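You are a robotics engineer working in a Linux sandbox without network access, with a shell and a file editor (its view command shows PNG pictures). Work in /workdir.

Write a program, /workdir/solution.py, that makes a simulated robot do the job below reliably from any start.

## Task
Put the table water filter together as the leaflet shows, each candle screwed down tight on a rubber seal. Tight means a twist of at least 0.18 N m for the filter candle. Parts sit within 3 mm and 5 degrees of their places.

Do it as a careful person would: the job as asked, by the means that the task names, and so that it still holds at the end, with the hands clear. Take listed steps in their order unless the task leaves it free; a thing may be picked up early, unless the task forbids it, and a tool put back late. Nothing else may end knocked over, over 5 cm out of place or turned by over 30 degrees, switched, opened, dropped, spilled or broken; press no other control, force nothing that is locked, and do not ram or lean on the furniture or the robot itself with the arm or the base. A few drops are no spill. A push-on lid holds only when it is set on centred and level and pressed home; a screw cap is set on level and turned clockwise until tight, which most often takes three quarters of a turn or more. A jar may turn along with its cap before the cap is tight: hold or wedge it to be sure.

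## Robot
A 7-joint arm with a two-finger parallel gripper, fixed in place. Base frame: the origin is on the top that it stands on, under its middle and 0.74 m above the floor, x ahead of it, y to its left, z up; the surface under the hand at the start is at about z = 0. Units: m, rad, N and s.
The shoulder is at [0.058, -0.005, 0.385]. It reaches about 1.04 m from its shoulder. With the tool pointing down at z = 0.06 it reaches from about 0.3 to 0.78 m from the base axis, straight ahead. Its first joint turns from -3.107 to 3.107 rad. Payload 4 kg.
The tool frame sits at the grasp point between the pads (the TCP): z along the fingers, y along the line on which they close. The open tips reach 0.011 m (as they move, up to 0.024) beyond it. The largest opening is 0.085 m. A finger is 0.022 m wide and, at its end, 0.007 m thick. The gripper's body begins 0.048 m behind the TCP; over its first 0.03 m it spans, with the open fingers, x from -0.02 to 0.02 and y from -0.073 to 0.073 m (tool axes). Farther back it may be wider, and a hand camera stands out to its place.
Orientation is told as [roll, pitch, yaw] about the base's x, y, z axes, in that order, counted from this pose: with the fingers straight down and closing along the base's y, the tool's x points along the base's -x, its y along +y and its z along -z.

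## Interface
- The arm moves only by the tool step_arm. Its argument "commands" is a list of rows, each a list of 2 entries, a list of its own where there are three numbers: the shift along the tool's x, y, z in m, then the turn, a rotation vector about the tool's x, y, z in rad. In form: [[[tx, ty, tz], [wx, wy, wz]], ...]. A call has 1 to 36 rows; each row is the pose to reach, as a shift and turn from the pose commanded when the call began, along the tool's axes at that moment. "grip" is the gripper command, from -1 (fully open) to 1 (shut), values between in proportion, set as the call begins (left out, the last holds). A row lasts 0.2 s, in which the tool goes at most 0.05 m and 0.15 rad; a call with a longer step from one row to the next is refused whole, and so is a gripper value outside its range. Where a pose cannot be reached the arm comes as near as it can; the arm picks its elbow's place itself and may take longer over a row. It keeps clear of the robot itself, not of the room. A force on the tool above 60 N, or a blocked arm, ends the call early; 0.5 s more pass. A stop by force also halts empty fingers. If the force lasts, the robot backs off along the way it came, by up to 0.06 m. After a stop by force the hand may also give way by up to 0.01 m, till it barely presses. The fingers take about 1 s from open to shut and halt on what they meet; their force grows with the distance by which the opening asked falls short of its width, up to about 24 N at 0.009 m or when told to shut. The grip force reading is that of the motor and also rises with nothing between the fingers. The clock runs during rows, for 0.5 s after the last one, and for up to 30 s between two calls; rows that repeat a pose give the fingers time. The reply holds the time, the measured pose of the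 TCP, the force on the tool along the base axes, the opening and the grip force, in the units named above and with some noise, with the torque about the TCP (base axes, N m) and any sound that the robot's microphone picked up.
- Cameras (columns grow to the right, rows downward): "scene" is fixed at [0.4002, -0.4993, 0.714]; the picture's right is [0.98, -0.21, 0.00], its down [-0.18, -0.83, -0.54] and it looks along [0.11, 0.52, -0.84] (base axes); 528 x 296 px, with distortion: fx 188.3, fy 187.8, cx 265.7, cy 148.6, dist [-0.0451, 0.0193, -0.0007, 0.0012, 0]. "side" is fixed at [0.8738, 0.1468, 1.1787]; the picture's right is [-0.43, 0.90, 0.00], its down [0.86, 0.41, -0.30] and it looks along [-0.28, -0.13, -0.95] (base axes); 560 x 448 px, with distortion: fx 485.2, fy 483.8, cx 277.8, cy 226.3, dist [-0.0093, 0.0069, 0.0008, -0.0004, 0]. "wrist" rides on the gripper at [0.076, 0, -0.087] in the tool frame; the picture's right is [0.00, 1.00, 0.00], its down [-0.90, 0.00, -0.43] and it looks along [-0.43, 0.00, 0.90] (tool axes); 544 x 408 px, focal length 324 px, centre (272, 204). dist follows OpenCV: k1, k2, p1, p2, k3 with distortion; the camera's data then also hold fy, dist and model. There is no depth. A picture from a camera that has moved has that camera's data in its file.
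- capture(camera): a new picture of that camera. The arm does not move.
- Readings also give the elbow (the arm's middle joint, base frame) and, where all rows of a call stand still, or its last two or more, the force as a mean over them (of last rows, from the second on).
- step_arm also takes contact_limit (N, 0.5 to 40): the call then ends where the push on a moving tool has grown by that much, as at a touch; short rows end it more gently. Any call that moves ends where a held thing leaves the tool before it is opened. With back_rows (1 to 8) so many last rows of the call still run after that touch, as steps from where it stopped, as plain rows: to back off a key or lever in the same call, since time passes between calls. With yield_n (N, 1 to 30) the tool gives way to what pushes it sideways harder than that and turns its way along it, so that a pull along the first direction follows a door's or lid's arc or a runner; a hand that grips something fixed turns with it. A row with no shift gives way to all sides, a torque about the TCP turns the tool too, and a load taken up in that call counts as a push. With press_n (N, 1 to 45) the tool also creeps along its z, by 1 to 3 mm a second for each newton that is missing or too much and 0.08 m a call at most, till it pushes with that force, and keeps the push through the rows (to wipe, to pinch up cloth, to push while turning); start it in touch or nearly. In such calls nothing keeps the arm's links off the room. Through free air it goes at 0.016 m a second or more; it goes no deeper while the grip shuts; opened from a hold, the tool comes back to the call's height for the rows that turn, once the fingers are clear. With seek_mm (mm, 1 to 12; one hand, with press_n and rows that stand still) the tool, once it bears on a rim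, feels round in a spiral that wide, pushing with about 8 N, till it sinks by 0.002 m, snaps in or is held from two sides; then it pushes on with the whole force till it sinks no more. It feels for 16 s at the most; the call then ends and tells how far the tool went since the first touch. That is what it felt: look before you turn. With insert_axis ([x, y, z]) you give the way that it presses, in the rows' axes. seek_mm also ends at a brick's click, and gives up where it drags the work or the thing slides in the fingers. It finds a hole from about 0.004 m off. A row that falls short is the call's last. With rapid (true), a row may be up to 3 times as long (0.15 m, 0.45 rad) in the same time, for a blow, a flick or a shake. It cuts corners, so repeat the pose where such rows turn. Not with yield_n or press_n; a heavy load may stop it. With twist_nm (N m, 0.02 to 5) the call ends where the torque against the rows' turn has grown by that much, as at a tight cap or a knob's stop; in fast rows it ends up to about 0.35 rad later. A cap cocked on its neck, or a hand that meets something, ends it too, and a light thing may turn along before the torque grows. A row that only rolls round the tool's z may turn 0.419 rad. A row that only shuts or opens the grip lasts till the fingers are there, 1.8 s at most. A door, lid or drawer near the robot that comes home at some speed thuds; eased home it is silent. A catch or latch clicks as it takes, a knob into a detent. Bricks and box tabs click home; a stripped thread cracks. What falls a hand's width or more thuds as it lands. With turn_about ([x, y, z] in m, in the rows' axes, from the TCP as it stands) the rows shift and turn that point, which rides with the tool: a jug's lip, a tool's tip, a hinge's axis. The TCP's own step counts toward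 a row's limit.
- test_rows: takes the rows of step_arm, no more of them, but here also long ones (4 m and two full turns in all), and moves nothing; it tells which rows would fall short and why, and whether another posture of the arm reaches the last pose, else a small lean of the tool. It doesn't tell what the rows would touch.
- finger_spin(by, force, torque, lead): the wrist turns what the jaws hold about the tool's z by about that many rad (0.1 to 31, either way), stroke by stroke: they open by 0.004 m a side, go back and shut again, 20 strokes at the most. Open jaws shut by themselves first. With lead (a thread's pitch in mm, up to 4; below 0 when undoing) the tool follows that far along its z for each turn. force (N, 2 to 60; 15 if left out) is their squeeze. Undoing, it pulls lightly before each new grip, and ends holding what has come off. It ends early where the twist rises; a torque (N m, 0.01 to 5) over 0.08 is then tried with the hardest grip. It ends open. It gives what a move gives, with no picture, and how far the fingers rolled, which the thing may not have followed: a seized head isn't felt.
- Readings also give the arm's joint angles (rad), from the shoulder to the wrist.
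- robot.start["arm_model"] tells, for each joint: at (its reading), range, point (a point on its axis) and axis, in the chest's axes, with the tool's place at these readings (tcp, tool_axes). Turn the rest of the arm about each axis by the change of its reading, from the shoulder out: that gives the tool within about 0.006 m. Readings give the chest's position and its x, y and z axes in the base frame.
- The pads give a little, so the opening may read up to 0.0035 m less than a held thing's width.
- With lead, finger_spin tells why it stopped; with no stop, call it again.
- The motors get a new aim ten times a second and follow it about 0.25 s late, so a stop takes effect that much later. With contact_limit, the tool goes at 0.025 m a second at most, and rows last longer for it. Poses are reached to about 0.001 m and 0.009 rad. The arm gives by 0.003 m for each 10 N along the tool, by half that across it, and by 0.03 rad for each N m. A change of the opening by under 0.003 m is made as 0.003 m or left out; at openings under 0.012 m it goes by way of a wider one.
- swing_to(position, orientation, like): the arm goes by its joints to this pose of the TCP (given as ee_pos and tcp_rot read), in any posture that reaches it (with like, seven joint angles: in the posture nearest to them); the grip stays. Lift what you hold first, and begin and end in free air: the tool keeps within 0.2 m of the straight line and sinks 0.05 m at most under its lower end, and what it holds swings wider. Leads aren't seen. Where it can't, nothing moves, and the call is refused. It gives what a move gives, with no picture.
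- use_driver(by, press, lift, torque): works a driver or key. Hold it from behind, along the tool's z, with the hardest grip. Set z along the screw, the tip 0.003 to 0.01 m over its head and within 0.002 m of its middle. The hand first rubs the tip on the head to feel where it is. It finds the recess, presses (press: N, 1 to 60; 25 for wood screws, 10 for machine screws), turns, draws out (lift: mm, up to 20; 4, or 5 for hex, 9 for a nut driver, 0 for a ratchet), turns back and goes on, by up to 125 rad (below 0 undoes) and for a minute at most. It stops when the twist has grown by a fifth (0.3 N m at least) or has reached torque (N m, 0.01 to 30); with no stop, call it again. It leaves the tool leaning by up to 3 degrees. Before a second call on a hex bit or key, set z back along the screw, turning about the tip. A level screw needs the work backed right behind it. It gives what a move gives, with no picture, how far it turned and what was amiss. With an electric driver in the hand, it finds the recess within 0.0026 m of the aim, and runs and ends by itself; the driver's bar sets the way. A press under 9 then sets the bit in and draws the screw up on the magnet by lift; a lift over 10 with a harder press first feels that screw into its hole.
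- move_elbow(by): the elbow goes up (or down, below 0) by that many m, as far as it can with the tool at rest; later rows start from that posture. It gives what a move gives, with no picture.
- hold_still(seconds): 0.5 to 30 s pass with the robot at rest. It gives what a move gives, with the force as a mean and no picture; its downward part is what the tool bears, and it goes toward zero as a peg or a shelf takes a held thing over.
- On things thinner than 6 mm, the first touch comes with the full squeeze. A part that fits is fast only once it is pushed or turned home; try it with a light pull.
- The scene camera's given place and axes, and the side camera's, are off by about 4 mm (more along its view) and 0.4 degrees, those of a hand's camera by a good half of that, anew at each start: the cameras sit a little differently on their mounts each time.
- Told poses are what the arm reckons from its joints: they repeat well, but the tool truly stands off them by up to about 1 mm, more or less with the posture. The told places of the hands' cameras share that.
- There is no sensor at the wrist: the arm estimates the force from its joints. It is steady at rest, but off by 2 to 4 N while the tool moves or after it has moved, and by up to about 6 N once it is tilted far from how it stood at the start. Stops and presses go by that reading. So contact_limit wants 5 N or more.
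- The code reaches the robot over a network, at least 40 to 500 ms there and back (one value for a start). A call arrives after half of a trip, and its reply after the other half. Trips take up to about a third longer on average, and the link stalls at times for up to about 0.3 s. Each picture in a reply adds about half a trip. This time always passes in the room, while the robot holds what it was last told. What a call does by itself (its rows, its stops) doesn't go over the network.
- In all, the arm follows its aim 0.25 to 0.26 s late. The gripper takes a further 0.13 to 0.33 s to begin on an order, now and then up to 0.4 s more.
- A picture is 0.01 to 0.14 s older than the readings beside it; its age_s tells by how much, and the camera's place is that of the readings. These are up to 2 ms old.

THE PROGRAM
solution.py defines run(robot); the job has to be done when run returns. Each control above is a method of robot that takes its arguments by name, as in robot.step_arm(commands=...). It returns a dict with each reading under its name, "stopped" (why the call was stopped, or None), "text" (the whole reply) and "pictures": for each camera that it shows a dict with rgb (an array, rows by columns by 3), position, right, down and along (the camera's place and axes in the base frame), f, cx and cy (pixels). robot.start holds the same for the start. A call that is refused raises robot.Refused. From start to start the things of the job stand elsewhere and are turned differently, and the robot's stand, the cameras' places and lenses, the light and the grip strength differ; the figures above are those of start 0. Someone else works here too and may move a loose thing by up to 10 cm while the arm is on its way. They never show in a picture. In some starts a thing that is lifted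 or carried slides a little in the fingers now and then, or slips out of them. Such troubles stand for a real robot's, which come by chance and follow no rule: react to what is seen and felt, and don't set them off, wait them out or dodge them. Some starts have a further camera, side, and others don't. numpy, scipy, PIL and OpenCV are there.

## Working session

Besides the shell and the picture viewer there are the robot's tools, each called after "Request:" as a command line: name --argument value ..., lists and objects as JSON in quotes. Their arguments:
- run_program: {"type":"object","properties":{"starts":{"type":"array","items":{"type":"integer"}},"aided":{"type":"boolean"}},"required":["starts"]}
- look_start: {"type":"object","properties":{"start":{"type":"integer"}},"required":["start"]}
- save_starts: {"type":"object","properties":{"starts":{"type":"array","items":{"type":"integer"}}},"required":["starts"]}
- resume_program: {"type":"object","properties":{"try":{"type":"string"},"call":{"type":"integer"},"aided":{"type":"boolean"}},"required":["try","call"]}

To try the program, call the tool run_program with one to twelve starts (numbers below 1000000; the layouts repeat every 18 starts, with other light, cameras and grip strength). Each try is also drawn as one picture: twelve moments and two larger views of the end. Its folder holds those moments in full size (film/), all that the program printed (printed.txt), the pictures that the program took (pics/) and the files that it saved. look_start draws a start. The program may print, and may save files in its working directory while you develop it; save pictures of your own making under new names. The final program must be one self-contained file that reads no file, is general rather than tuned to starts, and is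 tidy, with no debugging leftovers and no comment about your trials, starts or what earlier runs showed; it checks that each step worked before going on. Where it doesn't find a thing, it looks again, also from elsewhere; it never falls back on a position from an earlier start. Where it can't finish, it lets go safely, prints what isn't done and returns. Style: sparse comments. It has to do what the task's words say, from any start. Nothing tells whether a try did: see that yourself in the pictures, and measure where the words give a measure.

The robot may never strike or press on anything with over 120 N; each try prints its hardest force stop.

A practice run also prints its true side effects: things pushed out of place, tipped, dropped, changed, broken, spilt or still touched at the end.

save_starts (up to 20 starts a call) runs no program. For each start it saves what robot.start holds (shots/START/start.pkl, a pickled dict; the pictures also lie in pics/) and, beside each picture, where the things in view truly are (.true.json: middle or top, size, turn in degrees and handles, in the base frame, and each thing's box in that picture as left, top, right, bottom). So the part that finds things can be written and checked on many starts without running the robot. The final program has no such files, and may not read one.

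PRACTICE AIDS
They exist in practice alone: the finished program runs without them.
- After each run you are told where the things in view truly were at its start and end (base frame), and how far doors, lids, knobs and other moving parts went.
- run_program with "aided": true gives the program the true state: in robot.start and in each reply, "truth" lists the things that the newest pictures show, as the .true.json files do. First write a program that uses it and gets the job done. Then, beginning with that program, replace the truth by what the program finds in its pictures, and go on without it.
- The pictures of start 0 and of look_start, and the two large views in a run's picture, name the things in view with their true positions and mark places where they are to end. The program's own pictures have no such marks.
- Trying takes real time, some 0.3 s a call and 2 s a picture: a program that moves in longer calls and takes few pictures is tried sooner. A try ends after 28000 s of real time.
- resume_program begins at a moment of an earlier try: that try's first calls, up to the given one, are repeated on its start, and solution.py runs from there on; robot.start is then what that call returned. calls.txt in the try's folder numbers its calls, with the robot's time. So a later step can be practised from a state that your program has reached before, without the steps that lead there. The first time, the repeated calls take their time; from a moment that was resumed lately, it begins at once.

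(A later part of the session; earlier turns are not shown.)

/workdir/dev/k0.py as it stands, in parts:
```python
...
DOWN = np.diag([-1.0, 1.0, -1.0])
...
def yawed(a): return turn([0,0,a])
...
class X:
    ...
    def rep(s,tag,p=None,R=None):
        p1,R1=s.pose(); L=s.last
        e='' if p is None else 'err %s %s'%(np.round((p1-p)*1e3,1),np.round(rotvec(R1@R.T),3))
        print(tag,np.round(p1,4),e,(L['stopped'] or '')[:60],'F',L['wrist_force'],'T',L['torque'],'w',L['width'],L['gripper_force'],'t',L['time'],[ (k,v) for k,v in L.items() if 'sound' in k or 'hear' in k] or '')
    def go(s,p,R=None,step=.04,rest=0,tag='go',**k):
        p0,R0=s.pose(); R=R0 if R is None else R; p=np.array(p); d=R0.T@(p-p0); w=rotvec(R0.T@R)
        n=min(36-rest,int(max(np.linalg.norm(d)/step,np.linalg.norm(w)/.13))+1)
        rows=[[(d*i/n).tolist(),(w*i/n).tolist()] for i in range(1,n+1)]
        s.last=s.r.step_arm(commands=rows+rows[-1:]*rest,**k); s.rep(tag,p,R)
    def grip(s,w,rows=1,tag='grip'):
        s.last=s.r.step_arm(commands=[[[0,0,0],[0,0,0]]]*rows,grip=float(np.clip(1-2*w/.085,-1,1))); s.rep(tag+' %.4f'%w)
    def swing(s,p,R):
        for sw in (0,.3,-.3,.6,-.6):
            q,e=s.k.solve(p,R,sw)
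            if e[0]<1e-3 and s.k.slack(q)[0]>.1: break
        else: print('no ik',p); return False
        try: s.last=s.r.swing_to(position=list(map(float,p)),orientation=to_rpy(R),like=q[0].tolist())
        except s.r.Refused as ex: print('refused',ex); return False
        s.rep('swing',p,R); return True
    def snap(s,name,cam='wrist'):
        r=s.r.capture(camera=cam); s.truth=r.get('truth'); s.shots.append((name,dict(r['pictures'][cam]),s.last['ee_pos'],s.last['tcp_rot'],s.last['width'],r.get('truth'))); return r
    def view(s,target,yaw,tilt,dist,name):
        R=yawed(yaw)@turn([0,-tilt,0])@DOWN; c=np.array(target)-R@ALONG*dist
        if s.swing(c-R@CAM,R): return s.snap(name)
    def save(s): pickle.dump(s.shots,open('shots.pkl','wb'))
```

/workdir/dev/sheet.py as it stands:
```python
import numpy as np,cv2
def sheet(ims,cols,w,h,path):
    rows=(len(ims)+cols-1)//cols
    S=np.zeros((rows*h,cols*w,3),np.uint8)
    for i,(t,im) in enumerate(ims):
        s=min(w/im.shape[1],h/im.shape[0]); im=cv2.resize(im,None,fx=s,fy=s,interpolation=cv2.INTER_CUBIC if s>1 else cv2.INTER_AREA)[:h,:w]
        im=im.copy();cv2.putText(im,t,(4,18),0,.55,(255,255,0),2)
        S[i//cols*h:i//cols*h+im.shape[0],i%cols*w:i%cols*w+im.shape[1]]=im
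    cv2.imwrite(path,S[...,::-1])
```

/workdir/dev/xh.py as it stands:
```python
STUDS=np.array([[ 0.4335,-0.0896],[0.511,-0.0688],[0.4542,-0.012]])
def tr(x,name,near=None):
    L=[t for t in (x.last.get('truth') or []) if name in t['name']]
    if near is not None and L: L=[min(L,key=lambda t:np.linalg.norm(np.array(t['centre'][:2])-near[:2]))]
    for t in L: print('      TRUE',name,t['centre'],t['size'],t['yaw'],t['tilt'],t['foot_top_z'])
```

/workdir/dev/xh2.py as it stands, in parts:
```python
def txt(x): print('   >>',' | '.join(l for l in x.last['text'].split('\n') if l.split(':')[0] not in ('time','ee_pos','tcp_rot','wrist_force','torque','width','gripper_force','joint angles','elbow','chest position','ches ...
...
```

Request:
resume_program --try "005_start0" --call 108 --aided true

```text
start 0: the program ran to its end; ended at 335 s after 9 calls; force stops 0; side effects: none; picture: runs/006_start0/film.png
truly, at the start (base frame, m): rubber seal middle [0.715, -0.12, 0.004], turned -175.0 degrees; rubber seal middle [0.465, 0.146, 0.004], turned -98.0 degrees; rubber seal middle [0.422, 0.269, 0.004], turned -129.0 degrees; filter drum middle [0.259, 0.059, 0.061], turned -47.0 degrees; silt strainer middle [0.539, -0.342, 0.011], turned 48.0 degrees; filter lid middle [0.181, 0.394, 0.017], turned -31.0 degrees; filter candle middle [0.413, -0.22, 0.023], turned -37.0 degrees; filter candle middle [0.6, 0.114, 0.023], turned 17.0 degrees; filter candle middle [0.78, -0.281, 0.023], turned -15.0 degrees; filter crock middle [0.482, -0.041, 0.06], turned 135.0 degrees
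truly, at the end (base frame, m): rubber seal middle [0.455, -0.012, 0.104], turned 116.0 degrees; rubber seal middle [0.433, -0.088, 0.104], turned -71.0 degrees; rubber seal middle [0.511, -0.069, 0.104], turned -178.0 degrees; filter drum middle [0.259, 0.059, 0.061], turned -47.0 degrees; silt strainer middle [0.539, -0.342, 0.011], turned 48.0 degrees; filter lid middle [0.181, 0.394, 0.017], turned -31.0 degrees; filter candle middle [0.413, -0.22, 0.023], turned -37.0 degrees; filter candle middle [0.433, -0.089, 0.154], turned -174.0 degrees; filter candle middle [0.78, -0.281, 0.023], turned -15.0 degrees; filter crock middle [0.481, -0.041, 0.06], turned 135.0 degrees; filter leaflet middle [0.359, -0.478, 0.133], turned 135.0 degrees
 0.4327 -0.0882  0.1938]   F [0.7, 0.3, 1.2] T [-0.03, -0.1, -0.07] w 0.0648 0.1 t 213.1 
   >> mean force: [0.71, 0.31, 1.25] | fingers rolled: 2.007 | strokes: 2
      TRUE candle [0.433, -0.089, 0.157] [0.048, 0.046, 0.089] 39.0 0 [0.113, 0.202]
      TRUE crock [0.481, -0.041, 0.06] [0.178, 0.221, 0.12] 135.0 0 [0.0, 0.12]
      TRUE seal [0.433, -0.088, 0.104] [0.032, 0.032, 0.008] -71.0 0 [0.1, 0.108]
spin [ 0.4331 -0.0886  0.1927]   F [0.4, -2.0, -0.2] T [0.44, -0.02, -0.03] w 0.068 0.2 t 237.6 
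   >> mean force: [0.32, -1.98, -0.29] | fingers rolled: 2.007 | strokes: 2
      TRUE candle [0.433, -0.089, 0.157] [0.048, 0.046, 0.089] -76.0 0 [0.112, 0.201]
      TRUE crock [0.481, -0.041, 0.06] [0.178, 0.221, 0.12] 135.0 0 [0.0, 0.12]
      TRUE seal [0.433, -0.088, 0.104] [0.032, 0.032, 0.008] -71.0 0 [0.1, 0.108]
spin [ 0.433  -0.0888  0.1925]   F [0.7, -2.2, 1.6] T [0.41, 0.13, -0.07] w 0.0684 0.1 t 261.7 
   >> mean force: [0.69, -2.19, 1.55] | fingers rolled: 2.007 | strokes: 2
      TRUE candle [0.433, -0.089, 0.156] [0.048, 0.046, 0.089] 170.0 0 [0.111, 0.2]
      TRUE crock [0.481, -0.041, 0.06] [0.178, 0.221, 0.12] 135.0 0 [0.0, 0.12]
      TRUE seal [0.433, -0.088, 0.104] [0.032, 0.032, 0.008] -71.0 0 [0.1, 0.108]
spin [ 0.4331 -0.0889  0.1918]   F [0.1, -0.1, 0.1] T [0.19, -0.08, 0.03] w 0.0648 0.1 t 286.2 
   >> mean force: [0.08, -0.14, 0.01] | fingers rolled: 2.007 | strokes: 2
      TRUE candle [0.433, -0.089, 0.155] [0.048, 0.046, 0.089] 55.0 0 [0.111, 0.2]
      TRUE crock [0.481, -0.041, 0.06] [0.178, 0.221, 0.12] 135.0 0 [0.0, 0.12]
      TRUE seal [0.433, -0.088, 0.104] [0.032, 0.032, 0.008] -71.0 0 [0.1, 0.108]
spin [ 0.433  -0.089   0.1921]   F [1.1, -1.7, 0.5] T [0.33, 0.03, -0.06] w 0.068 0.1 t 310.9 
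   >> mean force: [1.16, -1.67, 0.6] | fingers rolled: 2.007 | strokes: 3
      TRUE candle [0.433, -0.089, 0.155] [0.048, 0.046, 0.089] -60.0 0 [0.11, 0.199]
      TRUE crock [0.481, -0.041, 0.06] [0.178, 0.221, 0.12] 135.0 0 [0.0, 0.12]
      TRUE seal [0.433, -0.088, 0.104] [0.032, 0.032, 0.008] -71.0 0 [0.1, 0.108]
spin [ 0.4328 -0.0889  0.1913]   F [-0.8, -0.6, 0.1] T [0.21, -0.07, 0.0] w 0.068 0.1 t 334.9 
   >> mean force: [-0.84, -0.57, 0.09] | fingers rolled: 2.007 | strokes: 3
      TRUE candle [0.433, -0.089, 0.154] [0.048, 0.046, 0.089] -174.0 0 [0.11, 0.199]
      TRUE crock [0.481, -0.041, 0.06] [0.178, 0.221, 0.12] 135.0 0 [0.0, 0.12]
      TRUE seal [0.433, -0.088, 0.104] [0.032, 0.032, 0.008] -71.0 0 [0.1, 0.108]
```

```bash
cd /workdir; head -12 runs/006_start0/printed.txt | cut -c1-200; cat > dev/x4.py <<'E'
def run(robot):
    x=X(robot); pi=np.pi; st=STUDS[0]
    for i in range(3):
        t=time.time(); x.last=robot.finger_spin(by=12.0 if i==0 else 2,force=25,torque=[.25,.25,.4][i],lead=2.0); x.rep('spin'); print(time.time()-t); txt(x); tr(x,'candle',st); tr(x,'crock'); tr(x,'seal',st)
    x.snap('on')
    x.save()
E
cat dev/k0.py dev/xh.py dev/xh2.py dev/x4.py > solution.py
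```

```text
True
spin [ 0.433  -0.0885  0.1946]   F [0.6, -1.2, 1.5] T [0.21, 0.09, -0.08] w 0.0652 0.1 t 179.8 
   >> mean force: [0.71, -1.19, 1.02] | fingers rolled: 2.007 | strokes: 2
      TRUE candle [0.433, -0.089, 0.159] [0.048, 0.046, 0.089] -91.0 0 [0.114, 0.203]
      TRUE crock [0.481, -0.041, 0.06] [0.178, 0.221, 0.12] 135.0 0 [0.0, 0.12]
      TRUE seal [0.433, -0.088, 0.104] [0.032, 0.032, 0.008] -71.0 0 [0.1, 0.108]
spin [ 0.4331 -0.0886  0.1939]   F [1.6, -1.7, 0.9] T [0.33, 0.15, 0.0] w 0.0644 0.0 t 188.6 
   >> mean force: [1.58, -1.7, 0.84] | fingers rolled: 2.007 | strokes: 2
      TRUE candle [0.433, -0.089, 0.158] [0.048, 0.046, 0.089] 154.0 0 [0.113, 0.202]
      TRUE crock [0.481, -0.041, 0.06] [0.178, 0.221, 0.12] 135.0 0 [0.0, 0.12]
      TRUE seal [0.433, -0.088, 0.104] [0.032, 0.032, 0.008] -71.0 0 [0.1, 0.108]
spin [ 0.4327 -0.0882  0.1938]   F [0.7, 0.3, 1.2] T [-0.03, -0.1, -0.07] w 0.0648 0.1 t 213.1 
```

Request:
resume_program --try "006_start0" --call 116 --aided true

```text
start 0: the program ran to its end; ended at 405 s after 4 calls; force stops 0; side effects: none; picture: runs/007_start0/film.png
truly, at the start (base frame, m): rubber seal middle [0.715, -0.12, 0.004], turned -175.0 degrees; rubber seal middle [0.465, 0.146, 0.004], turned -98.0 degrees; rubber seal middle [0.422, 0.269, 0.004], turned -129.0 degrees; filter drum middle [0.259, 0.059, 0.061], turned -47.0 degrees; silt strainer middle [0.539, -0.342, 0.011], turned 48.0 degrees; filter lid middle [0.181, 0.394, 0.017], turned -31.0 degrees; filter candle middle [0.413, -0.22, 0.023], turned -37.0 degrees; filter candle middle [0.6, 0.114, 0.023], turned 17.0 degrees; filter candle middle [0.78, -0.281, 0.023], turned -15.0 degrees; filter crock middle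 [0.482, -0.041, 0.06], turned 135.0 degrees
truly, at the end (base frame, m): rubber seal middle [0.455, -0.012, 0.104], turned 116.0 degrees; rubber seal middle [0.511, -0.069, 0.104], turned -178.0 degrees; filter drum middle [0.259, 0.059, 0.061], turned -47.0 degrees; silt strainer middle [0.539, -0.342, 0.011], turned 48.0 degrees; filter lid middle [0.181, 0.394, 0.017], turned -31.0 degrees; filter candle middle [0.413, -0.22, 0.023], turned -37.0 degrees; filter candle middle [0.433, -0.089, 0.152], turned -101.0 degrees; filter candle middle [0.78, -0.281, 0.023], turned -15.0 degrees; filter crock middle [0.481, -0.041, 0.06], turned 135.0 degrees; filter leaflet middle [0.359, -0.478, 0.133], turned 135.0 degrees
spin [ 0.4329 -0.0889  0.1903]  the twist at the wrist rose to the torque asked for F [2.2, -1.5, 0.4] T [0.21, 0.32, 0.01] w 0.0655 0.0 t 377.2 
53.5675573348999
   >> mean force: [2.22, -1.47, 0.48] | fingers rolled: 4.957 | strokes: 4 | stopped: the twist at the wrist rose to the torque asked for
      TRUE candle [0.433, -0.089, 0.152] [0.048, 0.046, 0.089] -96.0 0 [0.108, 0.197]
      TRUE crock [0.481, -0.041, 0.06] [0.178, 0.221, 0.12] 135.0 0 [0.0, 0.12]
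      TRUE seal [0.511, -0.069, 0.104] [0.032, 0.032, 0.008] -178.0 0 [0.1, 0.108]
spin [ 0.4328 -0.0891  0.1904]  the twist at the wrist rose to the torque asked for F [0.3, -2.1, 0.7] T [0.41, 0.0, -0.11] w 0.0673 0.0 t 390.5 
19.95743751525879
   >> mean force: [0.25, -2.09, 0.83] | fingers rolled: 0.017 | strokes: 2 | stopped: the twist at the wrist rose to the torque asked for
      TRUE candle [0.433, -0.089, 0.153] [0.048, 0.046, 0.089] -94.0 0 [0.108, 0.197]
      TRUE crock [0.481, -0.041, 0.06] [0.178, 0.221, 0.12] 135.0 0 [0.0, 0.12]
      TRUE seal [0.511, -0.069, 0.104] [0.032, 0.032, 0.008] -178.0 0 [0.1, 0.108]
spin [ 0.4328 -0.0889  0.1908]  the twist at the wrist rose to the torque asked for F [-0.8, -0.9, 1.0] T [0.29, -0.2, -0.07] w 0.0655 0.1 t 404.2 
15.793612957000732
   >> mean force: [-0.66, -0.93, 1.13] | fingers rolled: 0.017 | strokes: 2 | stopped: the twist at the wrist rose to the torque asked for
      TRUE candle [0.433, -0.089, 0.152] [0.048, 0.046, 0.089] -101.0 0 [0.108, 0.197]
      TRUE crock [0.481, -0.041, 0.06] [0.178, 0.221, 0.12] 135.0 0 [0.0, 0.12]
      TRUE seal [0.511, -0.069, 0.104] [0.032, 0.032, 0.008] -178.0 0 [0.1, 0.108]
```

```bash
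cd /workdir; cat > dev/x4.py <<'E'
def roll(x,a,n,rest=0,dz=0,**k):
    rows=[[[0,0,dz*i/n],[0,0,a*i/n]] for i in range(1,n+1)]; t=time.time()
    x.last=x.r.step_arm(commands=rows+rows[-1:]*rest,**k); L=x.last
    T={t['name'].split()[-1]:t for t in L['truth'] if np.hypot(*(np.array(t['centre'][:2])-(STUDS[0] if 'crock' not in t['name'] else (.48,-.04))))<.02}
    print('roll %.2f q7 %.3f'%(a,L['joint angles'][6]),L['ee_pos'],'Fz',L['wrist_force'][2],'Tz',L['torque'][2],L['width'],(L['stopped'] or '')[:50],[(k,v['yaw'],v['centre']) for k,v in T.items()],'t',L['time'],'rt %.1f'%(time.time()-t),[v for k,v in L.items() if 'sound' in k or 'heard' in k])
def run(robot):
    x=X(robot); pi=np.pi; st=STUDS[0]; x.snap('a')
    q7=x.last['joint angles'][6]; print(x.last['joint angles'])
    roll(x,.3,2); sg=np.sign(x.last['joint angles'][6]-q7); q7=x.last['joint angles'][6]
    roll(x,-2.9-sg*q7,14); x.grip(0)
    roll(x,4.2,12,dz=.0012,twist_nm=.2); txt(x)
    roll(x,1.2,24,dz=.0003,twist_nm=.15); txt(x)
    for i in range(16): roll(x,.04,1,rest=2)
    txt(x)
    x.save()
E
cat dev/k0.py dev/xh.py dev/xh2.py dev/x4.py > solution.py
```

```text
(no output)
```

Request:
resume_program --try "006_start0" --call 116 --aided true

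```text
start 0: the program ran to its end; ended at 372 s after 22 calls; force stops 0; side effects: wf candle1 is still touched; picture: runs/008_start0/film.png
truly, at the start (base frame, m): rubber seal middle [0.715, -0.12, 0.004], turned -175.0 degrees; rubber seal middle [0.465, 0.146, 0.004], turned -98.0 degrees; rubber seal middle [0.422, 0.269, 0.004], turned -129.0 degrees; filter drum middle [0.259, 0.059, 0.061], turned -47.0 degrees; silt strainer middle [0.539, -0.342, 0.011], turned 48.0 degrees; filter lid middle [0.181, 0.394, 0.017], turned -31.0 degrees; filter candle middle [0.413, -0.22, 0.023], turned -37.0 degrees; filter candle middle [0.6, 0.114, 0.023], turned 17.0 degrees; filter candle middle [0.78, -0.281, 0.023], turned -15.0 degrees; filter crock middle [0.482, -0.041, 0.06], turned 135.0 degrees
truly, at the end (base frame, m): rubber seal middle [0.455, -0.012, 0.104], turned 116.0 degrees; rubber seal middle [0.511, -0.069, 0.104], turned -178.0 degrees; filter drum middle [0.259, 0.059, 0.061], turned -47.0 degrees; silt strainer middle [0.539, -0.342, 0.011], turned 48.0 degrees; filter lid middle [0.181, 0.394, 0.017], turned -31.0 degrees; filter candle middle [0.413, -0.22, 0.023], turned -37.0 degrees; filter candle middle [0.433, -0.089, 0.152], turned -101.0 degrees; filter candle middle [0.78, -0.281, 0.023], turned -15.0 degrees; filter crock middle [0.481, -0.041, 0.06], turned 135.0 degrees; filter leaflet middle [0.359, -0.478, 0.133], turned 135.0 degrees
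q7 -1.829 [0.4333, -0.089, 0.1892] Fz 1.2 Tz 0.57 0.0452  [('candle', -99.0, [0.433, -0.089, 0.152]), ('crock', 135.0, [0.481, -0.041, 0.06])] t 355.3 rt 3.2 []
roll 0.04 q7 -1.862 [0.4334, -0.0889, 0.1892] Fz 0.6 Tz 0.71 0.0452  [('candle', -100.0, [0.433, -0.089, 0.152]), ('crock', 135.0, [0.481, -0.041, 0.06])] t 356.6 rt 3.1 []
roll 0.04 q7 -1.895 [0.4335, -0.089, 0.1892] Fz 1.0 Tz 0.69 0.0456  [('candle', -100.0, [0.433, -0.089, 0.152]), ('crock', 135.0, [0.481, -0.041, 0.06])] t 357.9 rt 3.0 []
roll 0.04 q7 -1.939 [0.4337, -0.089, 0.1892] Fz 1.5 Tz 0.67 0.0456  [('candle', -101.0, [0.433, -0.089, 0.152]), ('crock', 135.0, [0.481, -0.041, 0.06])] t 359.2 rt 2.8 []
roll 0.04 q7 -1.972 [0.433, -0.0889, 0.1892] Fz 1.7 Tz 0.48 0.046  [('candle', -101.0, [0.433, -0.089, 0.152]), ('crock', 135.0, [0.481, -0.041, 0.06])] t 360.5 rt 2.8 []
roll 0.04 q7 -2.018 [0.4335, -0.089, 0.1892] Fz 1.1 Tz 0.22 0.046  [('candle', -101.0, [0.433, -0.089, 0.152]), ('crock', 135.0, [0.481, -0.041, 0.06])] t 361.8 rt 2.8 []
roll 0.04 q7 -2.054 [0.4338, -0.0891, 0.1892] Fz 1.1 Tz 0.48 0.046  [('candle', -101.0, [0.433, -0.089, 0.152]), ('crock', 135.0, [0.481, -0.041, 0.06])] t 363.1 rt 2.7 []
roll 0.04 q7 -2.091 [0.4328, -0.0886, 0.1891] Fz 1.3 Tz 0.41 0.046  [('candle', -101.0, [0.433, -0.089, 0.152]), ('crock', 135.0, [0.481, -0.041, 0.06])] t 364.4 rt 2.6 []
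roll 0.04 q7 -2.126 [0.4328, -0.0887, 0.1891] Fz 1.8 Tz 0.32 0.0456  [('candle', -101.0, [0.433, -0.089, 0.152]), ('crock', 135.0, [0.481, -0.041, 0.06])] t 365.7 rt 2.8 []
roll 0.04 q7 -2.162 [0.4335, -0.0889, 0.1891] Fz 0.0 Tz 0.31 0.0452  [('candle', -101.0, [0.433, -0.089, 0.152]), ('crock', 135.0, [0.481, -0.041, 0.06])] t 367.0 rt 2.8 []
roll 0.04 q7 -2.197 [0.4336, -0.0889, 0.1891] Fz 0.5 Tz 0.35 0.0452  [('candle', -101.0, [0.433, -0.089, 0.152]), ('crock', 135.0, [0.481, -0.041, 0.06])] t 368.3 rt 2.7 []
roll 0.04 q7 -2.238 [0.4336, -0.089, 0.1892] Fz 0.7 Tz 0.27 0.0448  [('candle', -101.0, [0.433, -0.089, 0.152]), ('crock', 135.0, [0.481, -0.041, 0.06])] t 369.6 rt 2.9 []
roll 0.04 q7 -2.271 [0.4336, -0.089, 0.1892] Fz -0.1 Tz 0.27 0.0445  [('candle', -101.0, [0.433, -0.089, 0.152]), ('crock', 135.0, [0.481, -0.041, 0.06])] t 370.9 rt 2.8 []
roll 0.04 q7 -2.320 [0.4333, -0.0889, 0.1893] Fz 0.9 Tz -0.23 0.0441  [('candle', -101.0, [0.433, -0.089, 0.152]), ('crock', 135.0, [0.481, -0.041, 0.06])] t 372.2 rt 2.8 []
   >> mean force: [0.0, -0.85, 1.07] | joints allow a turn about the tool's z of: [0.873, -6.283]
```

```bash
cd /workdir; cat runs/008_start0/printed.txt | cut -c1-230 | head -14
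```

```text
[0.41, 0.651, 0.96, 2.053, -0.757, 0.833, -2.37]
roll 0.30 q7 -2.616 [0.4333, -0.0891, 0.1915] Fz -0.4 Tz -0.03 0.068  [('candle', -174.0, [0.433, -0.089, 0.154]), ('crock', 135.0, [0.481, -0.041, 0.06])] t 336.3 rt 0.9 []
roll -5.52 q7 1.171 [0.4338, -0.09, 0.1916] Fz 1.0 Tz 0.02 0.068  [('candle', -174.0, [0.433, -0.089, 0.154]), ('crock', 135.0, [0.481, -0.041, 0.06])] t 341.2 rt 3.4 []
grip 0.0000 [ 0.433  -0.0892  0.1911]   F [1.3, -0.7, 1.7] T [0.37, 0.22, 0.0] w 0.0452 22.9 t 343.2 
roll 4.20 q7 -1.145 [0.4331, -0.0888, 0.1897] Fz 1.8 Tz -0.07 0.0452  [('candle', -56.0, [0.433, -0.089, 0.153]), ('crock', 135.0, [0.481, -0.041, 0.06])] t 346.8 rt 7.7 []
   >> joints allow a turn about the tool's z of: [2.094, -6.283]
roll 1.20 q7 -1.738 [0.4333, -0.089, 0.1894] Fz 0.8 Tz -0.06 0.0452 stopped in row 15: the torque grew by the amount a [('candle', -94.0, [0.433, -0.089, 0.153]), ('crock', 135.0, [0.481, -0.041, 0.06])] t 351.4 rt 10.0 []
   >> joints allow a turn about the tool's z of: [1.396, -6.283] | stopped in row 15: the torque grew by the amount asked; the commanded pose is now the measured one
roll 0.04 q7 -1.766 [0.4333, -0.089, 0.1894] Fz 1.0 Tz -0.15 0.0452  [('candle', -96.0, [0.433, -0.089, 0.153]), ('crock', 135.0, [0.481, -0.041, 0.06])] t 352.7 rt 3.0 []
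roll 0.04 q7 -1.798 [0.4332, -0.0889, 0.1893] Fz 1.1 Tz 0.08 0.0452  [('candle', -97.0, [0.433, -0.089, 0.152]), ('crock', 135.0, [0.481, -0.041, 0.06])] t 354.0 rt 3.6 []
roll 0.04 q7 -1.829 [0.4333, -0.089, 0.1892] Fz 1.2 Tz 0.57 0.0452  [('candle', -99.0, [0.433, -0.089, 0.152]), ('crock', 135.0, [0.481, -0.041, 0.06])] t 355.3 rt 3.2 []
roll 0.04 q7 -1.862 [0.4334, -0.0889, 0.1892] Fz 0.6 Tz 0.71 0.0452  [('candle', -100.0, [0.433, -0.089, 0.152]), ('crock', 135.0, [0.481, -0.041, 0.06])] t 356.6 rt 3.1 []
roll 0.04 q7 -1.895 [0.4335, -0.089, 0.1892] Fz 1.0 Tz 0.69 0.0456  [('candle', -100.0, [0.433, -0.089, 0.152]), ('crock', 135.0, [0.481, -0.041, 0.06])] t 357.9 rt 3.0 []
roll 0.04 q7 -1.939 [0.4337, -0.089, 0.1892] Fz 1.5 Tz 0.67 0.0456  [('candle', -101.0, [0.433, -0.089, 0.152]), ('crock', 135.0, [0.481, -0.041, 0.06])] t 359.2 rt 2.8 []
```

```bash
cd /workdir; grep -n step_arm runs/008_start0/calls.txt | tail -22 | head -8 | tr '\n' ' '; python3 - <<'E'
s=open('dev/x4.py').read()
open('dev/xh3.py','w').write(s[:s.index('def run')].replace("STUDS[0] if 'crock' not in t['name'] else (.48,-.04)","STUDS[0]").replace(",v['centre'])",")").replace("L['ee_pos'],",""))
E
cat > dev/x5.py <<'E'
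def run(robot):
    x=X(robot); pi=np.pi; st=STUDS[0]; x.snap('a')
    roll(x,.5,16,twist_nm=.35); roll(x,0,1,rest=2)
    x.grip(.056); roll(x,0,1,rest=1); x.grip(0); roll(x,0,1,rest=1)
    for i in range(7): roll(x,-.015,1,rest=1)
    roll(x,-.2,4,rest=1); roll(x,.1,4,rest=1)
    roll(x,.5,10,twist_nm=.45); x.grip(.06); roll(x,0,1)
    x.go([*st,.33]); C=STUDS.mean(0)
    d=np.array([.259,.059]); az=0.3; n=np.array([np.cos(az),np.sin(az)]); R=yawed(az+pi/2)@DOWN; g=d+.0815*n
    x.swing([*g,.3],R); x.go([*g,.16],R,grip=1-2*.03/.085); x.snap('drum'); x.go([*g,.116],R,rest=1); x.grip(0); tr(x,'drum'); x.go([*g,.35],R); x.snap('drum'); tr(x,'drum')
    az=np.radians(45); n=np.array([np.cos(az),np.sin(az)]); R=yawed(az+pi/2)@DOWN; g=C+.0815*n
    x.swing([*g,.35],R); x.snap('drum'); tr(x,'drum'); x.go([*g,.235],R,rest=1); x.snap('drum'); tr(x,'drum')
    x.go([*g,.205],R,contact_limit=8,step=.004); tr(x,'drum'); x.snap('drum');  x.grip(.03); tr(x,'drum'); x.go([*g,.35],R); tr(x,'drum'); x.view([*C,.2],pi,-.2,.26,'drumon')
    x.save()
E
cat dev/k0.py dev/xh.py dev/xh2.py dev/xh3.py dev/x5.py > solution.py
```

```text
108:108 171.7 s step_arm 118:118 336.3 s step_arm 119:119 341.2 s step_arm 120:120 343.2 s step_arm 121:121 346.8 s step_arm 122:122 351.4 s step_arm 123:123 352.7 s step_arm 124:124 354.0 s step_arm 
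```

Request:
resume_program --try "008_start0" --call 122 --aided true

```text
start 0: the program ran to its end; ended at 403 s after 37 calls; force stops 0; side effects: none; picture: runs/009_start0/film.png
truly, at the start (base frame, m): rubber seal middle [0.715, -0.12, 0.004], turned -175.0 degrees; rubber seal middle [0.465, 0.146, 0.004], turned -98.0 degrees; rubber seal middle [0.422, 0.269, 0.004], turned -129.0 degrees; filter drum middle [0.259, 0.059, 0.061], turned -47.0 degrees; silt strainer middle [0.539, -0.342, 0.011], turned 48.0 degrees; filter lid middle [0.181, 0.394, 0.017], turned -31.0 degrees; filter candle middle [0.413, -0.22, 0.023], turned -37.0 degrees; filter candle middle [0.6, 0.114, 0.023], turned 17.0 degrees; filter candle middle [0.78, -0.281, 0.023], turned -15.0 degrees; filter crock middle [0.482, -0.041, 0.06], turned 135.0 degrees
truly, at the end (base frame, m): rubber seal middle [0.455, -0.012, 0.104], turned 116.0 degrees; rubber seal middle [0.511, -0.069, 0.104], turned -178.0 degrees; filter drum middle [0.466, -0.057, 0.161], turned -21.0 degrees; silt strainer middle [0.539, -0.342, 0.011], turned 48.0 degrees; filter lid middle [0.181, 0.394, 0.017], turned -31.0 degrees; filter candle middle [0.413, -0.22, 0.023], turned -37.0 degrees; filter candle middle [0.433, -0.089, 0.152], turned -99.0 degrees; filter candle middle [0.78, -0.281, 0.023], turned -15.0 degrees; filter crock middle [0.481, -0.041, 0.06], turned 135.0 degrees
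 0.50 q7 -1.796 Fz 1.5 Tz -0.37 0.0452 stopped in row 6: the torque grew by the amount as [('candle', -99.0)] t 372.7 rt 4.3 []
grip 0.0600 [ 0.4334 -0.0887  0.1888]   F [-0.6, 0.1, 1.3] T [0.14, -0.12, 0.04] w 0.0604 0.1 t 374.0 
roll 0.00 q7 -1.785 Fz 1.3 Tz 0.04 0.0604  [('candle', -99.0)] t 374.9 rt 0.6 []
go [ 0.433  -0.0894  0.33  ] err [-0.5  0.2  0. ] [-0.002 -0.002 -0.   ]  F [0.8, -0.2, 0.3] T [0.03, -0.08, -0.06] w 0.0604 0.0 t 376.4 
swing [0.337  0.0835 0.3002] err [0.1 0.4 0.2] [-0.003  0.002  0.   ]  F [0.6, -2.0, 0.6] T [0.46, 0.05, -0.03] w 0.0604 0.1 t 381.5 
go [0.3369 0.0829 0.1597] err [ 0.  -0.2 -0.3] [ 0.003 -0.003 -0.001]  F [-1.5, -0.6, -0.2] T [0.21, -0.23, -0.1] w 0.0304 0.1 t 383.1 
go [0.3365 0.084  0.1156] err [-0.4  0.9 -0.4] [0.002 0.001 0.   ]  F [0.8, -0.9, 0.3] T [0.22, 0.02, 0.15] w 0.0304 0.1 t 384.7 
grip 0.0000 [0.3366 0.0838 0.1157]   F [0.9, -1.7, 0.2] T [0.26, 0.03, 0.13] w 0.0032 19.8 t 386.4 
      TRUE drum [0.259, 0.06, 0.061] [0.17, 0.17, 0.122] -47.0 0 [0.0, 0.122]
go [0.3367 0.0831 0.3506] err [-0.2  0.   0.6] [-0.001 -0.004  0.   ]  F [-0.8, -1.6, -0.9] T [0.45, -0.29, 0.05] w 0.0032 19.6 t 388.4 
      TRUE drum [0.26, 0.06, 0.284] [0.17, 0.17, 0.122] -48.0 1 [0.221, 0.347]
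swing [0.5243 0.0013 0.3499] err [ 0.4  0.5 -0.1] [ 0.     0.    -0.006]  F [0.7, -1.6, -1.0] T [0.46, -0.03, 0.0] w 0.0032 19.6 t 391.9 
      TRUE drum [0.467, -0.055, 0.283] [0.17, 0.17, 0.122] -21.0 1 [0.221, 0.346]
go [0.5231 0.0013 0.2348] err [-0.8  0.5 -0.2] [-0.001 -0.001  0.004]  F [-1.0, -0.6, -0.3] T [0.32, -0.34, 0.06] w 0.0032 19.6 t 393.7 
      TRUE drum [0.467, -0.055, 0.169] [0.17, 0.17, 0.122] -20.0 1 [0.106, 0.231]
go [0.5234 0.001  0.226 ] err [-0.5  0.2 21. ] [-0.004  0.001  0.004] stopped in row 5: the force on the tool changed by as much a F [-1.3, -0.8, 1.5] T [0.33, -0.31, -0.01] w 0.0032 20.6 t 395.7 
      TRUE drum [0.466, -0.056, 0.161] [0.17, 0.17, 0.122] -20.0 0 [0.1, 0.222]
grip 0.0300 [0.5237 0.0006 0.226 ]   F [-1.2, -0.3, 1.0] T [0.07, -0.26, 0.03] w 0.03 0.1 t 397.4 
      TRUE drum [0.466, -0.057, 0.161] [0.17, 0.17, 0.122] -21.0 0 [0.1, 0.222]
go [ 5.237e-01 -4.000e-04  3.506e-01] err [-0.2 -1.2  0.6] [0.005 0.001 0.004]  F [-0.3, -1.3, 0.9] T [0.29, -0.14, -0.15] w 0.03 0.0 t 399.1 
      TRUE drum [0.466, -0.057, 0.161] [0.17, 0.17, 0.122] -21.0 0 [0.1, 0.222]
swing [ 0.4712 -0.0562  0.352 ] err [-0.8  0.6  0.1] [ 0.004 -0.002  0.002]  F [0.0, -2.6, 1.0] T [0.56, -0.05, 0.04] w 0.03 0.1 t 402.8
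```

```bash
cd /workdir; cat runs/009_start0/printed.txt | cut -c1-190 | head -26
```

```text
roll 0.50 q7 -1.784 Fz 1.1 Tz -0.36 0.0452 stopped in row 3: the torque grew by the amount as [('candle', -97.0)] t 353.1 rt 3.4 []
roll 0.00 q7 -1.780 Fz 1.1 Tz -0.3 0.0452  [('candle', -97.0)] t 354.4 rt 3.1 []
grip 0.0560 [ 0.4333 -0.0887  0.1892]   F [-0.1, -0.3, 1.0] T [0.07, -0.01, -0.01] w 0.0564 0.1 t 355.6 
roll 0.00 q7 -1.778 Fz 1.0 Tz -0.02 0.0564  [('candle', -97.0)] t 356.8 rt 0.7 []
grip 0.0000 [ 0.4333 -0.0887  0.1892]   F [0.6, -0.8, 1.0] T [0.07, 0.06, -0.27] w 0.0452 23.5 t 358.6 
roll 0.00 q7 -1.778 Fz 1.0 Tz -0.25 0.0452  [('candle', -97.0)] t 359.7 rt 2.4 []
roll -0.01 q7 -1.773 Fz 0.9 Tz -0.37 0.0452  [('candle', -96.0)] t 360.7 rt 2.4 []
roll -0.01 q7 -1.759 Fz 1.0 Tz 0.08 0.0452  [('candle', -96.0)] t 361.8 rt 2.5 []
roll -0.01 q7 -1.740 Fz 2.0 Tz 0.3 0.0452  [('candle', -95.0)] t 362.9 rt 2.7 []
roll -0.01 q7 -1.726 Fz 1.6 Tz -0.03 0.0452  [('candle', -94.0)] t 364.1 rt 2.6 []
roll -0.01 q7 -1.714 Fz 2.8 Tz 0.1 0.0452  [('candle', -93.0)] t 365.2 rt 2.5 []
roll -0.01 q7 -1.698 Fz 1.2 Tz -0.07 0.0452  [('candle', -92.0)] t 366.3 rt 2.7 []
roll -0.01 q7 -1.686 Fz 2.0 Tz 0.02 0.0452  [('candle', -91.0)] t 367.4 rt 2.6 []
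roll -0.20 q7 -1.511 Fz 0.8 Tz -0.06 0.0452  [('candle', -80.0)] t 369.1 rt 3.5 []
roll 0.10 q7 -1.599 Fz 1.1 Tz 0.0 0.0452  [('candle', -86.0)] t 370.8 rt 3.4 []
roll 0.50 q7 -1.796 Fz 1.5 Tz -0.37 0.0452 stopped in row 6: the torque grew by the amount as [('candle', -99.0)] t 372.7 rt 4.3 []
grip 0.0600 [ 0.4334 -0.0887  0.1888]   F [-0.6, 0.1, 1.3] T [0.14, -0.12, 0.04] w 0.0604 0.1 t 374.0 
roll 0.00 q7 -1.785 Fz 1.3 Tz 0.04 0.0604  [('candle', -99.0)] t 374.9 rt 0.6 []
go [ 0.433  -0.0894  0.33  ] err [-0.5  0.2  0. ] [-0.002 -0.002 -0.   ]  F [0.8, -0.2, 0.3] T [0.03, -0.08, -0.06] w 0.0604 0.0 t 376.4 
swing [0.337  0.0835 0.3002] err [0.1 0.4 0.2] [-0.003  0.002  0.   ]  F [0.6, -2.0, 0.6] T [0.46, 0.05, -0.03] w 0.0604 0.1 t 381.5 
go [0.3369 0.0829 0.1597] err [ 0.  -0.2 -0.3] [ 0.003 -0.003 -0.001]  F [-1.5, -0.6, -0.2] T [0.21, -0.23, -0.1] w 0.0304 0.1 t 383.1 
go [0.3365 0.084  0.1156] err [-0.4  0.9 -0.4] [0.002 0.001 0.   ]  F [0.8, -0.9, 0.3] T [0.22, 0.02, 0.15] w 0.0304 0.1 t 384.7 
grip 0.0000 [0.3366 0.0838 0.1157]   F [0.9, -1.7, 0.2] T [0.26, 0.03, 0.13] w 0.0032 19.8 t 386.4 
      TRUE drum [0.259, 0.06, 0.061] [0.17, 0.17, 0.122] -47.0 0 [0.0, 0.122]
go [0.3367 0.0831 0.3506] err [-0.2  0.   0.6] [-0.001 -0.004  0.   ]  F [-0.8, -1.6, -0.9] T [0.45, -0.29, 0.05] w 0.0032 19.6 t 388.4 
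      TRUE drum [0.26, 0.06, 0.284] [0.17, 0.17, 0.122] -48.0 1 [0.221, 0.347]
```

```bash
cd /workdir; tail -1 runs/009_start0/calls.txt; cat > dev/x6.py <<'E'
def run(robot):
    x=X(robot); pi=np.pi; C=STUDS.mean(0)
    s=np.array([.539,-.342]); R=yawed(np.radians(138))@DOWN
    x.swing([*s,.35],R); x.go([*s,.06],R,grip=1-2*.03/.085,rest=1); x.snap('str'); x.go([*s,.02],R,contact_limit=5,step=.003); tr(x,'strainer'); x.go([*s,.06],R)
    R=yawed(np.radians(228))@DOWN; x.go([*s,.06],R); x.go([*s,.02],R,contact_limit=5,step=.003); tr(x,'strainer'); x.go([*s,.03],R); x.go([*s,.03],R)
    x.grip(0); tr(x,'strainer'); x.go([*s,.33],R); x.snap('str'); tr(x,'strainer')
    x.swing([*C,.33],R); x.snap('str'); g=C+[.002,0]; x.go([*g,.262],R,rest=1); x.snap('str'); tr(x,'strainer')
    x.go([*g,.22],R,contact_limit=8,step=.004); tr(x,'strainer'); tr(x,'drum'); x.grip(.03); tr(x,'strainer'); x.go([*g,.35],R); x.view([*C,.2],pi,0,.26,'stron'); tr(x,'strainer')
    s=np.array([.181,.394]); R=yawed(4.0)@DOWN
    x.swing([*s,.35],R); x.go([*s,.07],R,grip=1-2*.04/.085,rest=1); x.snap('lid'); x.go([*s,.03],R,contact_limit=5,step=.003); x.go([*s,.044],R); x.go([*s,.044],R); x.grip(0); tr(x,'lid')
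    x.go([*s,.33],R); x.snap('lid'); tr(x,'lid'); R=yawed(pi)@DOWN
    x.swing([*C,.36],R); x.snap('lid'); x.go([*g,.28],R,rest=1); x.snap('lid'); tr(x,'lid')
    x.go([*g,.24],R,contact_limit=8,step=.004); tr(x,'lid'); x.grip(.04); tr(x,'lid'); x.go([*g,.38],R); x.view([*C,.2],pi,0,.26,'lidon'); tr(x,'lid'); x.view([*C,.2],pi,.6,.26,'lidon')
    x.save()
E
cat dev/k0.py dev/xh.py dev/xh2.py dev/xh3.py dev/x6.py > solution.py
```

```text
159 403.0 s capture
```

Request:
resume_program --try "009_start0" --call 158 --aided true

```text
start 0: the program ran to its end; ended at 470 s after 39 calls; force stops 0; side effects: none; picture: runs/010_start0/film.png
truly, at the start (base frame, m): rubber seal middle [0.715, -0.12, 0.004], turned -175.0 degrees; rubber seal middle [0.465, 0.146, 0.004], turned -98.0 degrees; rubber seal middle [0.422, 0.269, 0.004], turned -129.0 degrees; filter drum middle [0.259, 0.059, 0.061], turned -47.0 degrees; silt strainer middle [0.539, -0.342, 0.011], turned 48.0 degrees; filter lid middle [0.181, 0.394, 0.017], turned -31.0 degrees; filter candle middle [0.413, -0.22, 0.023], turned -37.0 degrees; filter candle middle [0.6, 0.114, 0.023], turned 17.0 degrees; filter candle middle [0.78, -0.281, 0.023], turned -15.0 degrees; filter crock middle [0.482, -0.041, 0.06], turned 135.0 degrees
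truly, at the end (base frame, m): rubber seal middle [0.455, -0.012, 0.104], turned 116.0 degrees; rubber seal middle [0.511, -0.069, 0.104], turned -178.0 degrees; filter drum middle [0.467, -0.056, 0.161], turned -22.0 degrees; silt strainer middle [0.468, -0.056, 0.215], turned 48.0 degrees; filter lid middle [0.467, -0.057, 0.235], turned -80.0 degrees; filter candle middle [0.413, -0.22, 0.023], turned -37.0 degrees; filter candle middle [0.433, -0.089, 0.152], turned -99.0 degrees; filter candle middle [0.78, -0.281, 0.023], turned -15.0 degrees; filter crock middle [0.481, -0.041, 0.06], turned 135.0 degrees
0.002 -0.   ]  F [-1.7, -1.6, 0.7] T [0.39, -0.22, -0.05] w 0.03 0.1 t 439.7 
      TRUE strainer [0.468, -0.056, 0.215] [0.174, 0.174, 0.021] 48.0 0 [0.204, 0.225]
swing [0.1808 0.3943 0.3501] err [-0.2  0.3  0.1] [-0.     0.003 -0.002]  F [2.8, -0.3, 0.9] T [0.21, 0.25, -0.08] w 0.03 0.0 t 444.4 
go [0.1821 0.3942 0.0698] err [ 1.1  0.2 -0.2] [-0.002  0.001  0.   ]  F [1.6, 0.7, 0.6] T [0.17, 0.12, -0.01] w 0.0401 0.0 t 446.9 
go [0.1815 0.3942 0.0382] err [0.5 0.2 8.2] [0. 0. 0.] stopped in row 13: the force on the tool changed by as much  F [0.2, -0.8, 2.3] T [0.17, -0.1, 0.06] w 0.0401 0.0 t 450.4 
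go [0.1803 0.3936 0.044 ] err [-0.7 -0.4  0. ] [-0.002  0.001  0.   ]  F [0.3, -1.3, 1.0] T [0.27, -0.1, -0.05] w 0.0401 0.2 t 451.3 
go [0.1818 0.3949 0.0442] err [0.8 0.9 0.2] [ 0.005 -0.007 -0.002]  F [0.9, -1.1, 1.2] T [0.28, -0.02, -0.11] w 0.0401 0.2 t 452.6 
grip 0.0000 [0.1816 0.3946 0.0438]   F [0.6, -1.2, 1.1] T [0.28, -0.02, -0.09] w 0.0253 24.2 t 454.1 
      TRUE lid [0.181, 0.394, 0.017] [0.174, 0.174, 0.034] -31.0 0 [0.0, 0.034]
go [0.1815 0.3933 0.3309] err [ 0.5 -0.7  0.9] [-0.003 -0.     0.006]  F [0.6, -1.1, 0.2] T [0.35, -0.02, 0.02] w 0.0253 23.5 t 456.6 
      TRUE lid [0.18, 0.393, 0.304] [0.174, 0.174, 0.034] -31.0 0 [0.287, 0.322]
swing [ 0.4662 -0.057   0.3603] err [-0.  -0.2  0.3] [0.002 0.002 0.002]  F [1.5, -0.5, -0.2] T [0.23, 0.27, -0.11] w 0.0253 23.5 t 461.2 
go [ 0.4684 -0.0569  0.2792] err [ 0.2 -0.1 -0.8] [ 0.002 -0.003  0.002]  F [0.3, -0.5, 0.5] T [0.25, -0.06, -0.02] w 0.0253 24.0 t 463.1 
      TRUE lid [0.467, -0.057, 0.253] [0.174, 0.174, 0.034] -80.0 0 [0.235, 0.27]
go [ 0.4683 -0.0569  0.2615] err [ 0.1 -0.1 21.5] [ 0.002 -0.003  0.001] stopped in row 7: the force on the tool changed by as much a F [0.1, -0.9, 1.9] T [0.2, -0.21, 0.02] w 0.0253 23.8 t 465.4 
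      TRUE lid [0.467, -0.057, 0.235] [0.174, 0.174, 0.034] -80.0 0 [0.218, 0.252]
grip 0.0400 [ 0.4683 -0.0569  0.2615]   F [0.0, -1.1, 1.7] T [0.28, -0.18, 0.01] w 0.0401 0.1 t 466.7 
      TRUE lid [0.467, -0.057, 0.235] [0.174, 0.174, 0.034] -80.0 0 [0.218, 0.252]
go [ 0.4685 -0.0561  0.38  ] err [0.3 0.7 0. ] [-0.007  0.002 -0.006]  F [0.5, 0.1, 0.0] T [0.07, -0.01, 0.03] w 0.0401 0.1 t 468.2 
swing [ 0.5024 -0.0569  0.3477] err [ 0.4 -0.1 -0.1] [0.002 0.002 0.002]  F [-0.3, -2.3, 0.2] T [0.38, -0.14, -0.07] w 0.0401 0.1 t 469.3 
      TRUE lid [0.467, -0.057, 0.235] [0.174, 0.174, 0.034] -80.0 0 [0.218, 0.252]
no ik [ 0.57922321 -0.0568      0.3017539 ]
```

```bash
cd /workdir; cat runs/010_start0/printed.txt | sed 's/ T \[[^]]*\]//; s/err .*  F/F/' | cut -c1-150 | head -26; python3 - <<'E'
import sys,pickle; sys.path.insert(0,'dev')
from sheet import sheet
S=pickle.load(open('runs/009_start0/shots.pkl','rb'))[1:]+pickle.load(open('runs/010_start0/shots.pkl','rb'))
sheet([(f'{i} {s[0]}',s[1]['rgb']) for i,s in enumerate(S) if i!=13],4,400,300,'/tmp/a.png')
E
```

```text
swing [ 0.5391 -0.3427  0.3496] F [1.2, 1.0, 0.9] w 0.03 0.1 t 406.0 
go [ 0.5382 -0.3414  0.0602] F [-0.5, -1.5, 1.8] w 0.03 0.0 t 408.5 
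go [ 0.5391 -0.3429  0.0285] F [0.5, -0.5, 2.2] w 0.03 0.5 t 412.3 
      TRUE strainer [0.54, -0.342, 0.011] [0.174, 0.174, 0.021] 48.0 0 [0.0, 0.021]
go [ 0.5387 -0.3418  0.0599] F [1.1, -1.1, 0.8] w 0.03 0.0 t 413.3 
go [ 0.5387 -0.3416  0.0598] F [-0.2, -1.4, 0.2] w 0.03 0.0 t 416.6 
go [ 0.5395 -0.3424  0.0265] F [0.6, 0.6, 0.4] w 0.03 0.0 t 420.2 
      TRUE strainer [0.54, -0.343, 0.011] [0.174, 0.174, 0.021] 48.0 0 [0.0, 0.021]
go [ 0.5393 -0.3421  0.0299] F [0.8, 0.3, -1.1] w 0.03 0.0 t 421.1 
go [ 0.5381 -0.3423  0.0296] F [1.0, -0.2, -1.0] w 0.03 0.0 t 422.0 
grip 0.0000 [ 0.5382 -0.3423  0.0297]   F [1.1, -0.3, -0.9] w 0.016 23.4 t 423.3 
      TRUE strainer [0.539, -0.342, 0.011] [0.174, 0.174, 0.021] 48.0 0 [0.0, 0.021]
go [ 0.5393 -0.3413  0.3307] F [1.6, -0.9, -1.1] w 0.016 23.0 t 425.8 
      TRUE strainer [0.54, -0.34, 0.311] [0.174, 0.174, 0.021] 48.0 0 [0.301, 0.322]
swing [ 0.4663 -0.0564  0.3305] F [0.4, -3.1, -0.2] w 0.016 24.0 t 428.7 
go [ 0.4675 -0.0567  0.2612] F [-0.4, -0.5, 0.0] w 0.016 24.0 t 430.3 
      TRUE strainer [0.468, -0.056, 0.242] [0.174, 0.174, 0.021] 48.0 0 [0.231, 0.253]
go [ 0.4669 -0.0572  0.2337] F [-3.1, -0.5, 2.4] w 0.016 23.4 t 433.2 
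      TRUE strainer [0.468, -0.056, 0.215] [0.174, 0.174, 0.021] 48.0 0 [0.204, 0.225]
      TRUE drum [0.467, -0.056, 0.161] [0.17, 0.17, 0.122] -22.0 0 [0.1, 0.222]
grip 0.0300 [ 0.4684 -0.0565  0.2342]   F [-0.4, -0.3, 0.5] w 0.03 0.0 t 434.8 
      TRUE strainer [0.468, -0.056, 0.215] [0.174, 0.174, 0.021] 48.0 0 [0.204, 0.225]
go [ 0.4676 -0.0562  0.3501] F [1.0, -0.8, 1.6] w 0.03 0.0 t 436.4 
swing [ 0.5022 -0.0566  0.3476] F [-1.7, -1.6, 0.7] w 0.03 0.1 t 439.7 
      TRUE strainer [0.468, -0.056, 0.215] [0.174, 0.174, 0.021] 48.0 0 [0.204, 0.225]
swing [0.1808 0.3943 0.3501] F [2.8, -0.3, 0.9] w 0.03 0.0 t 444.4 
```

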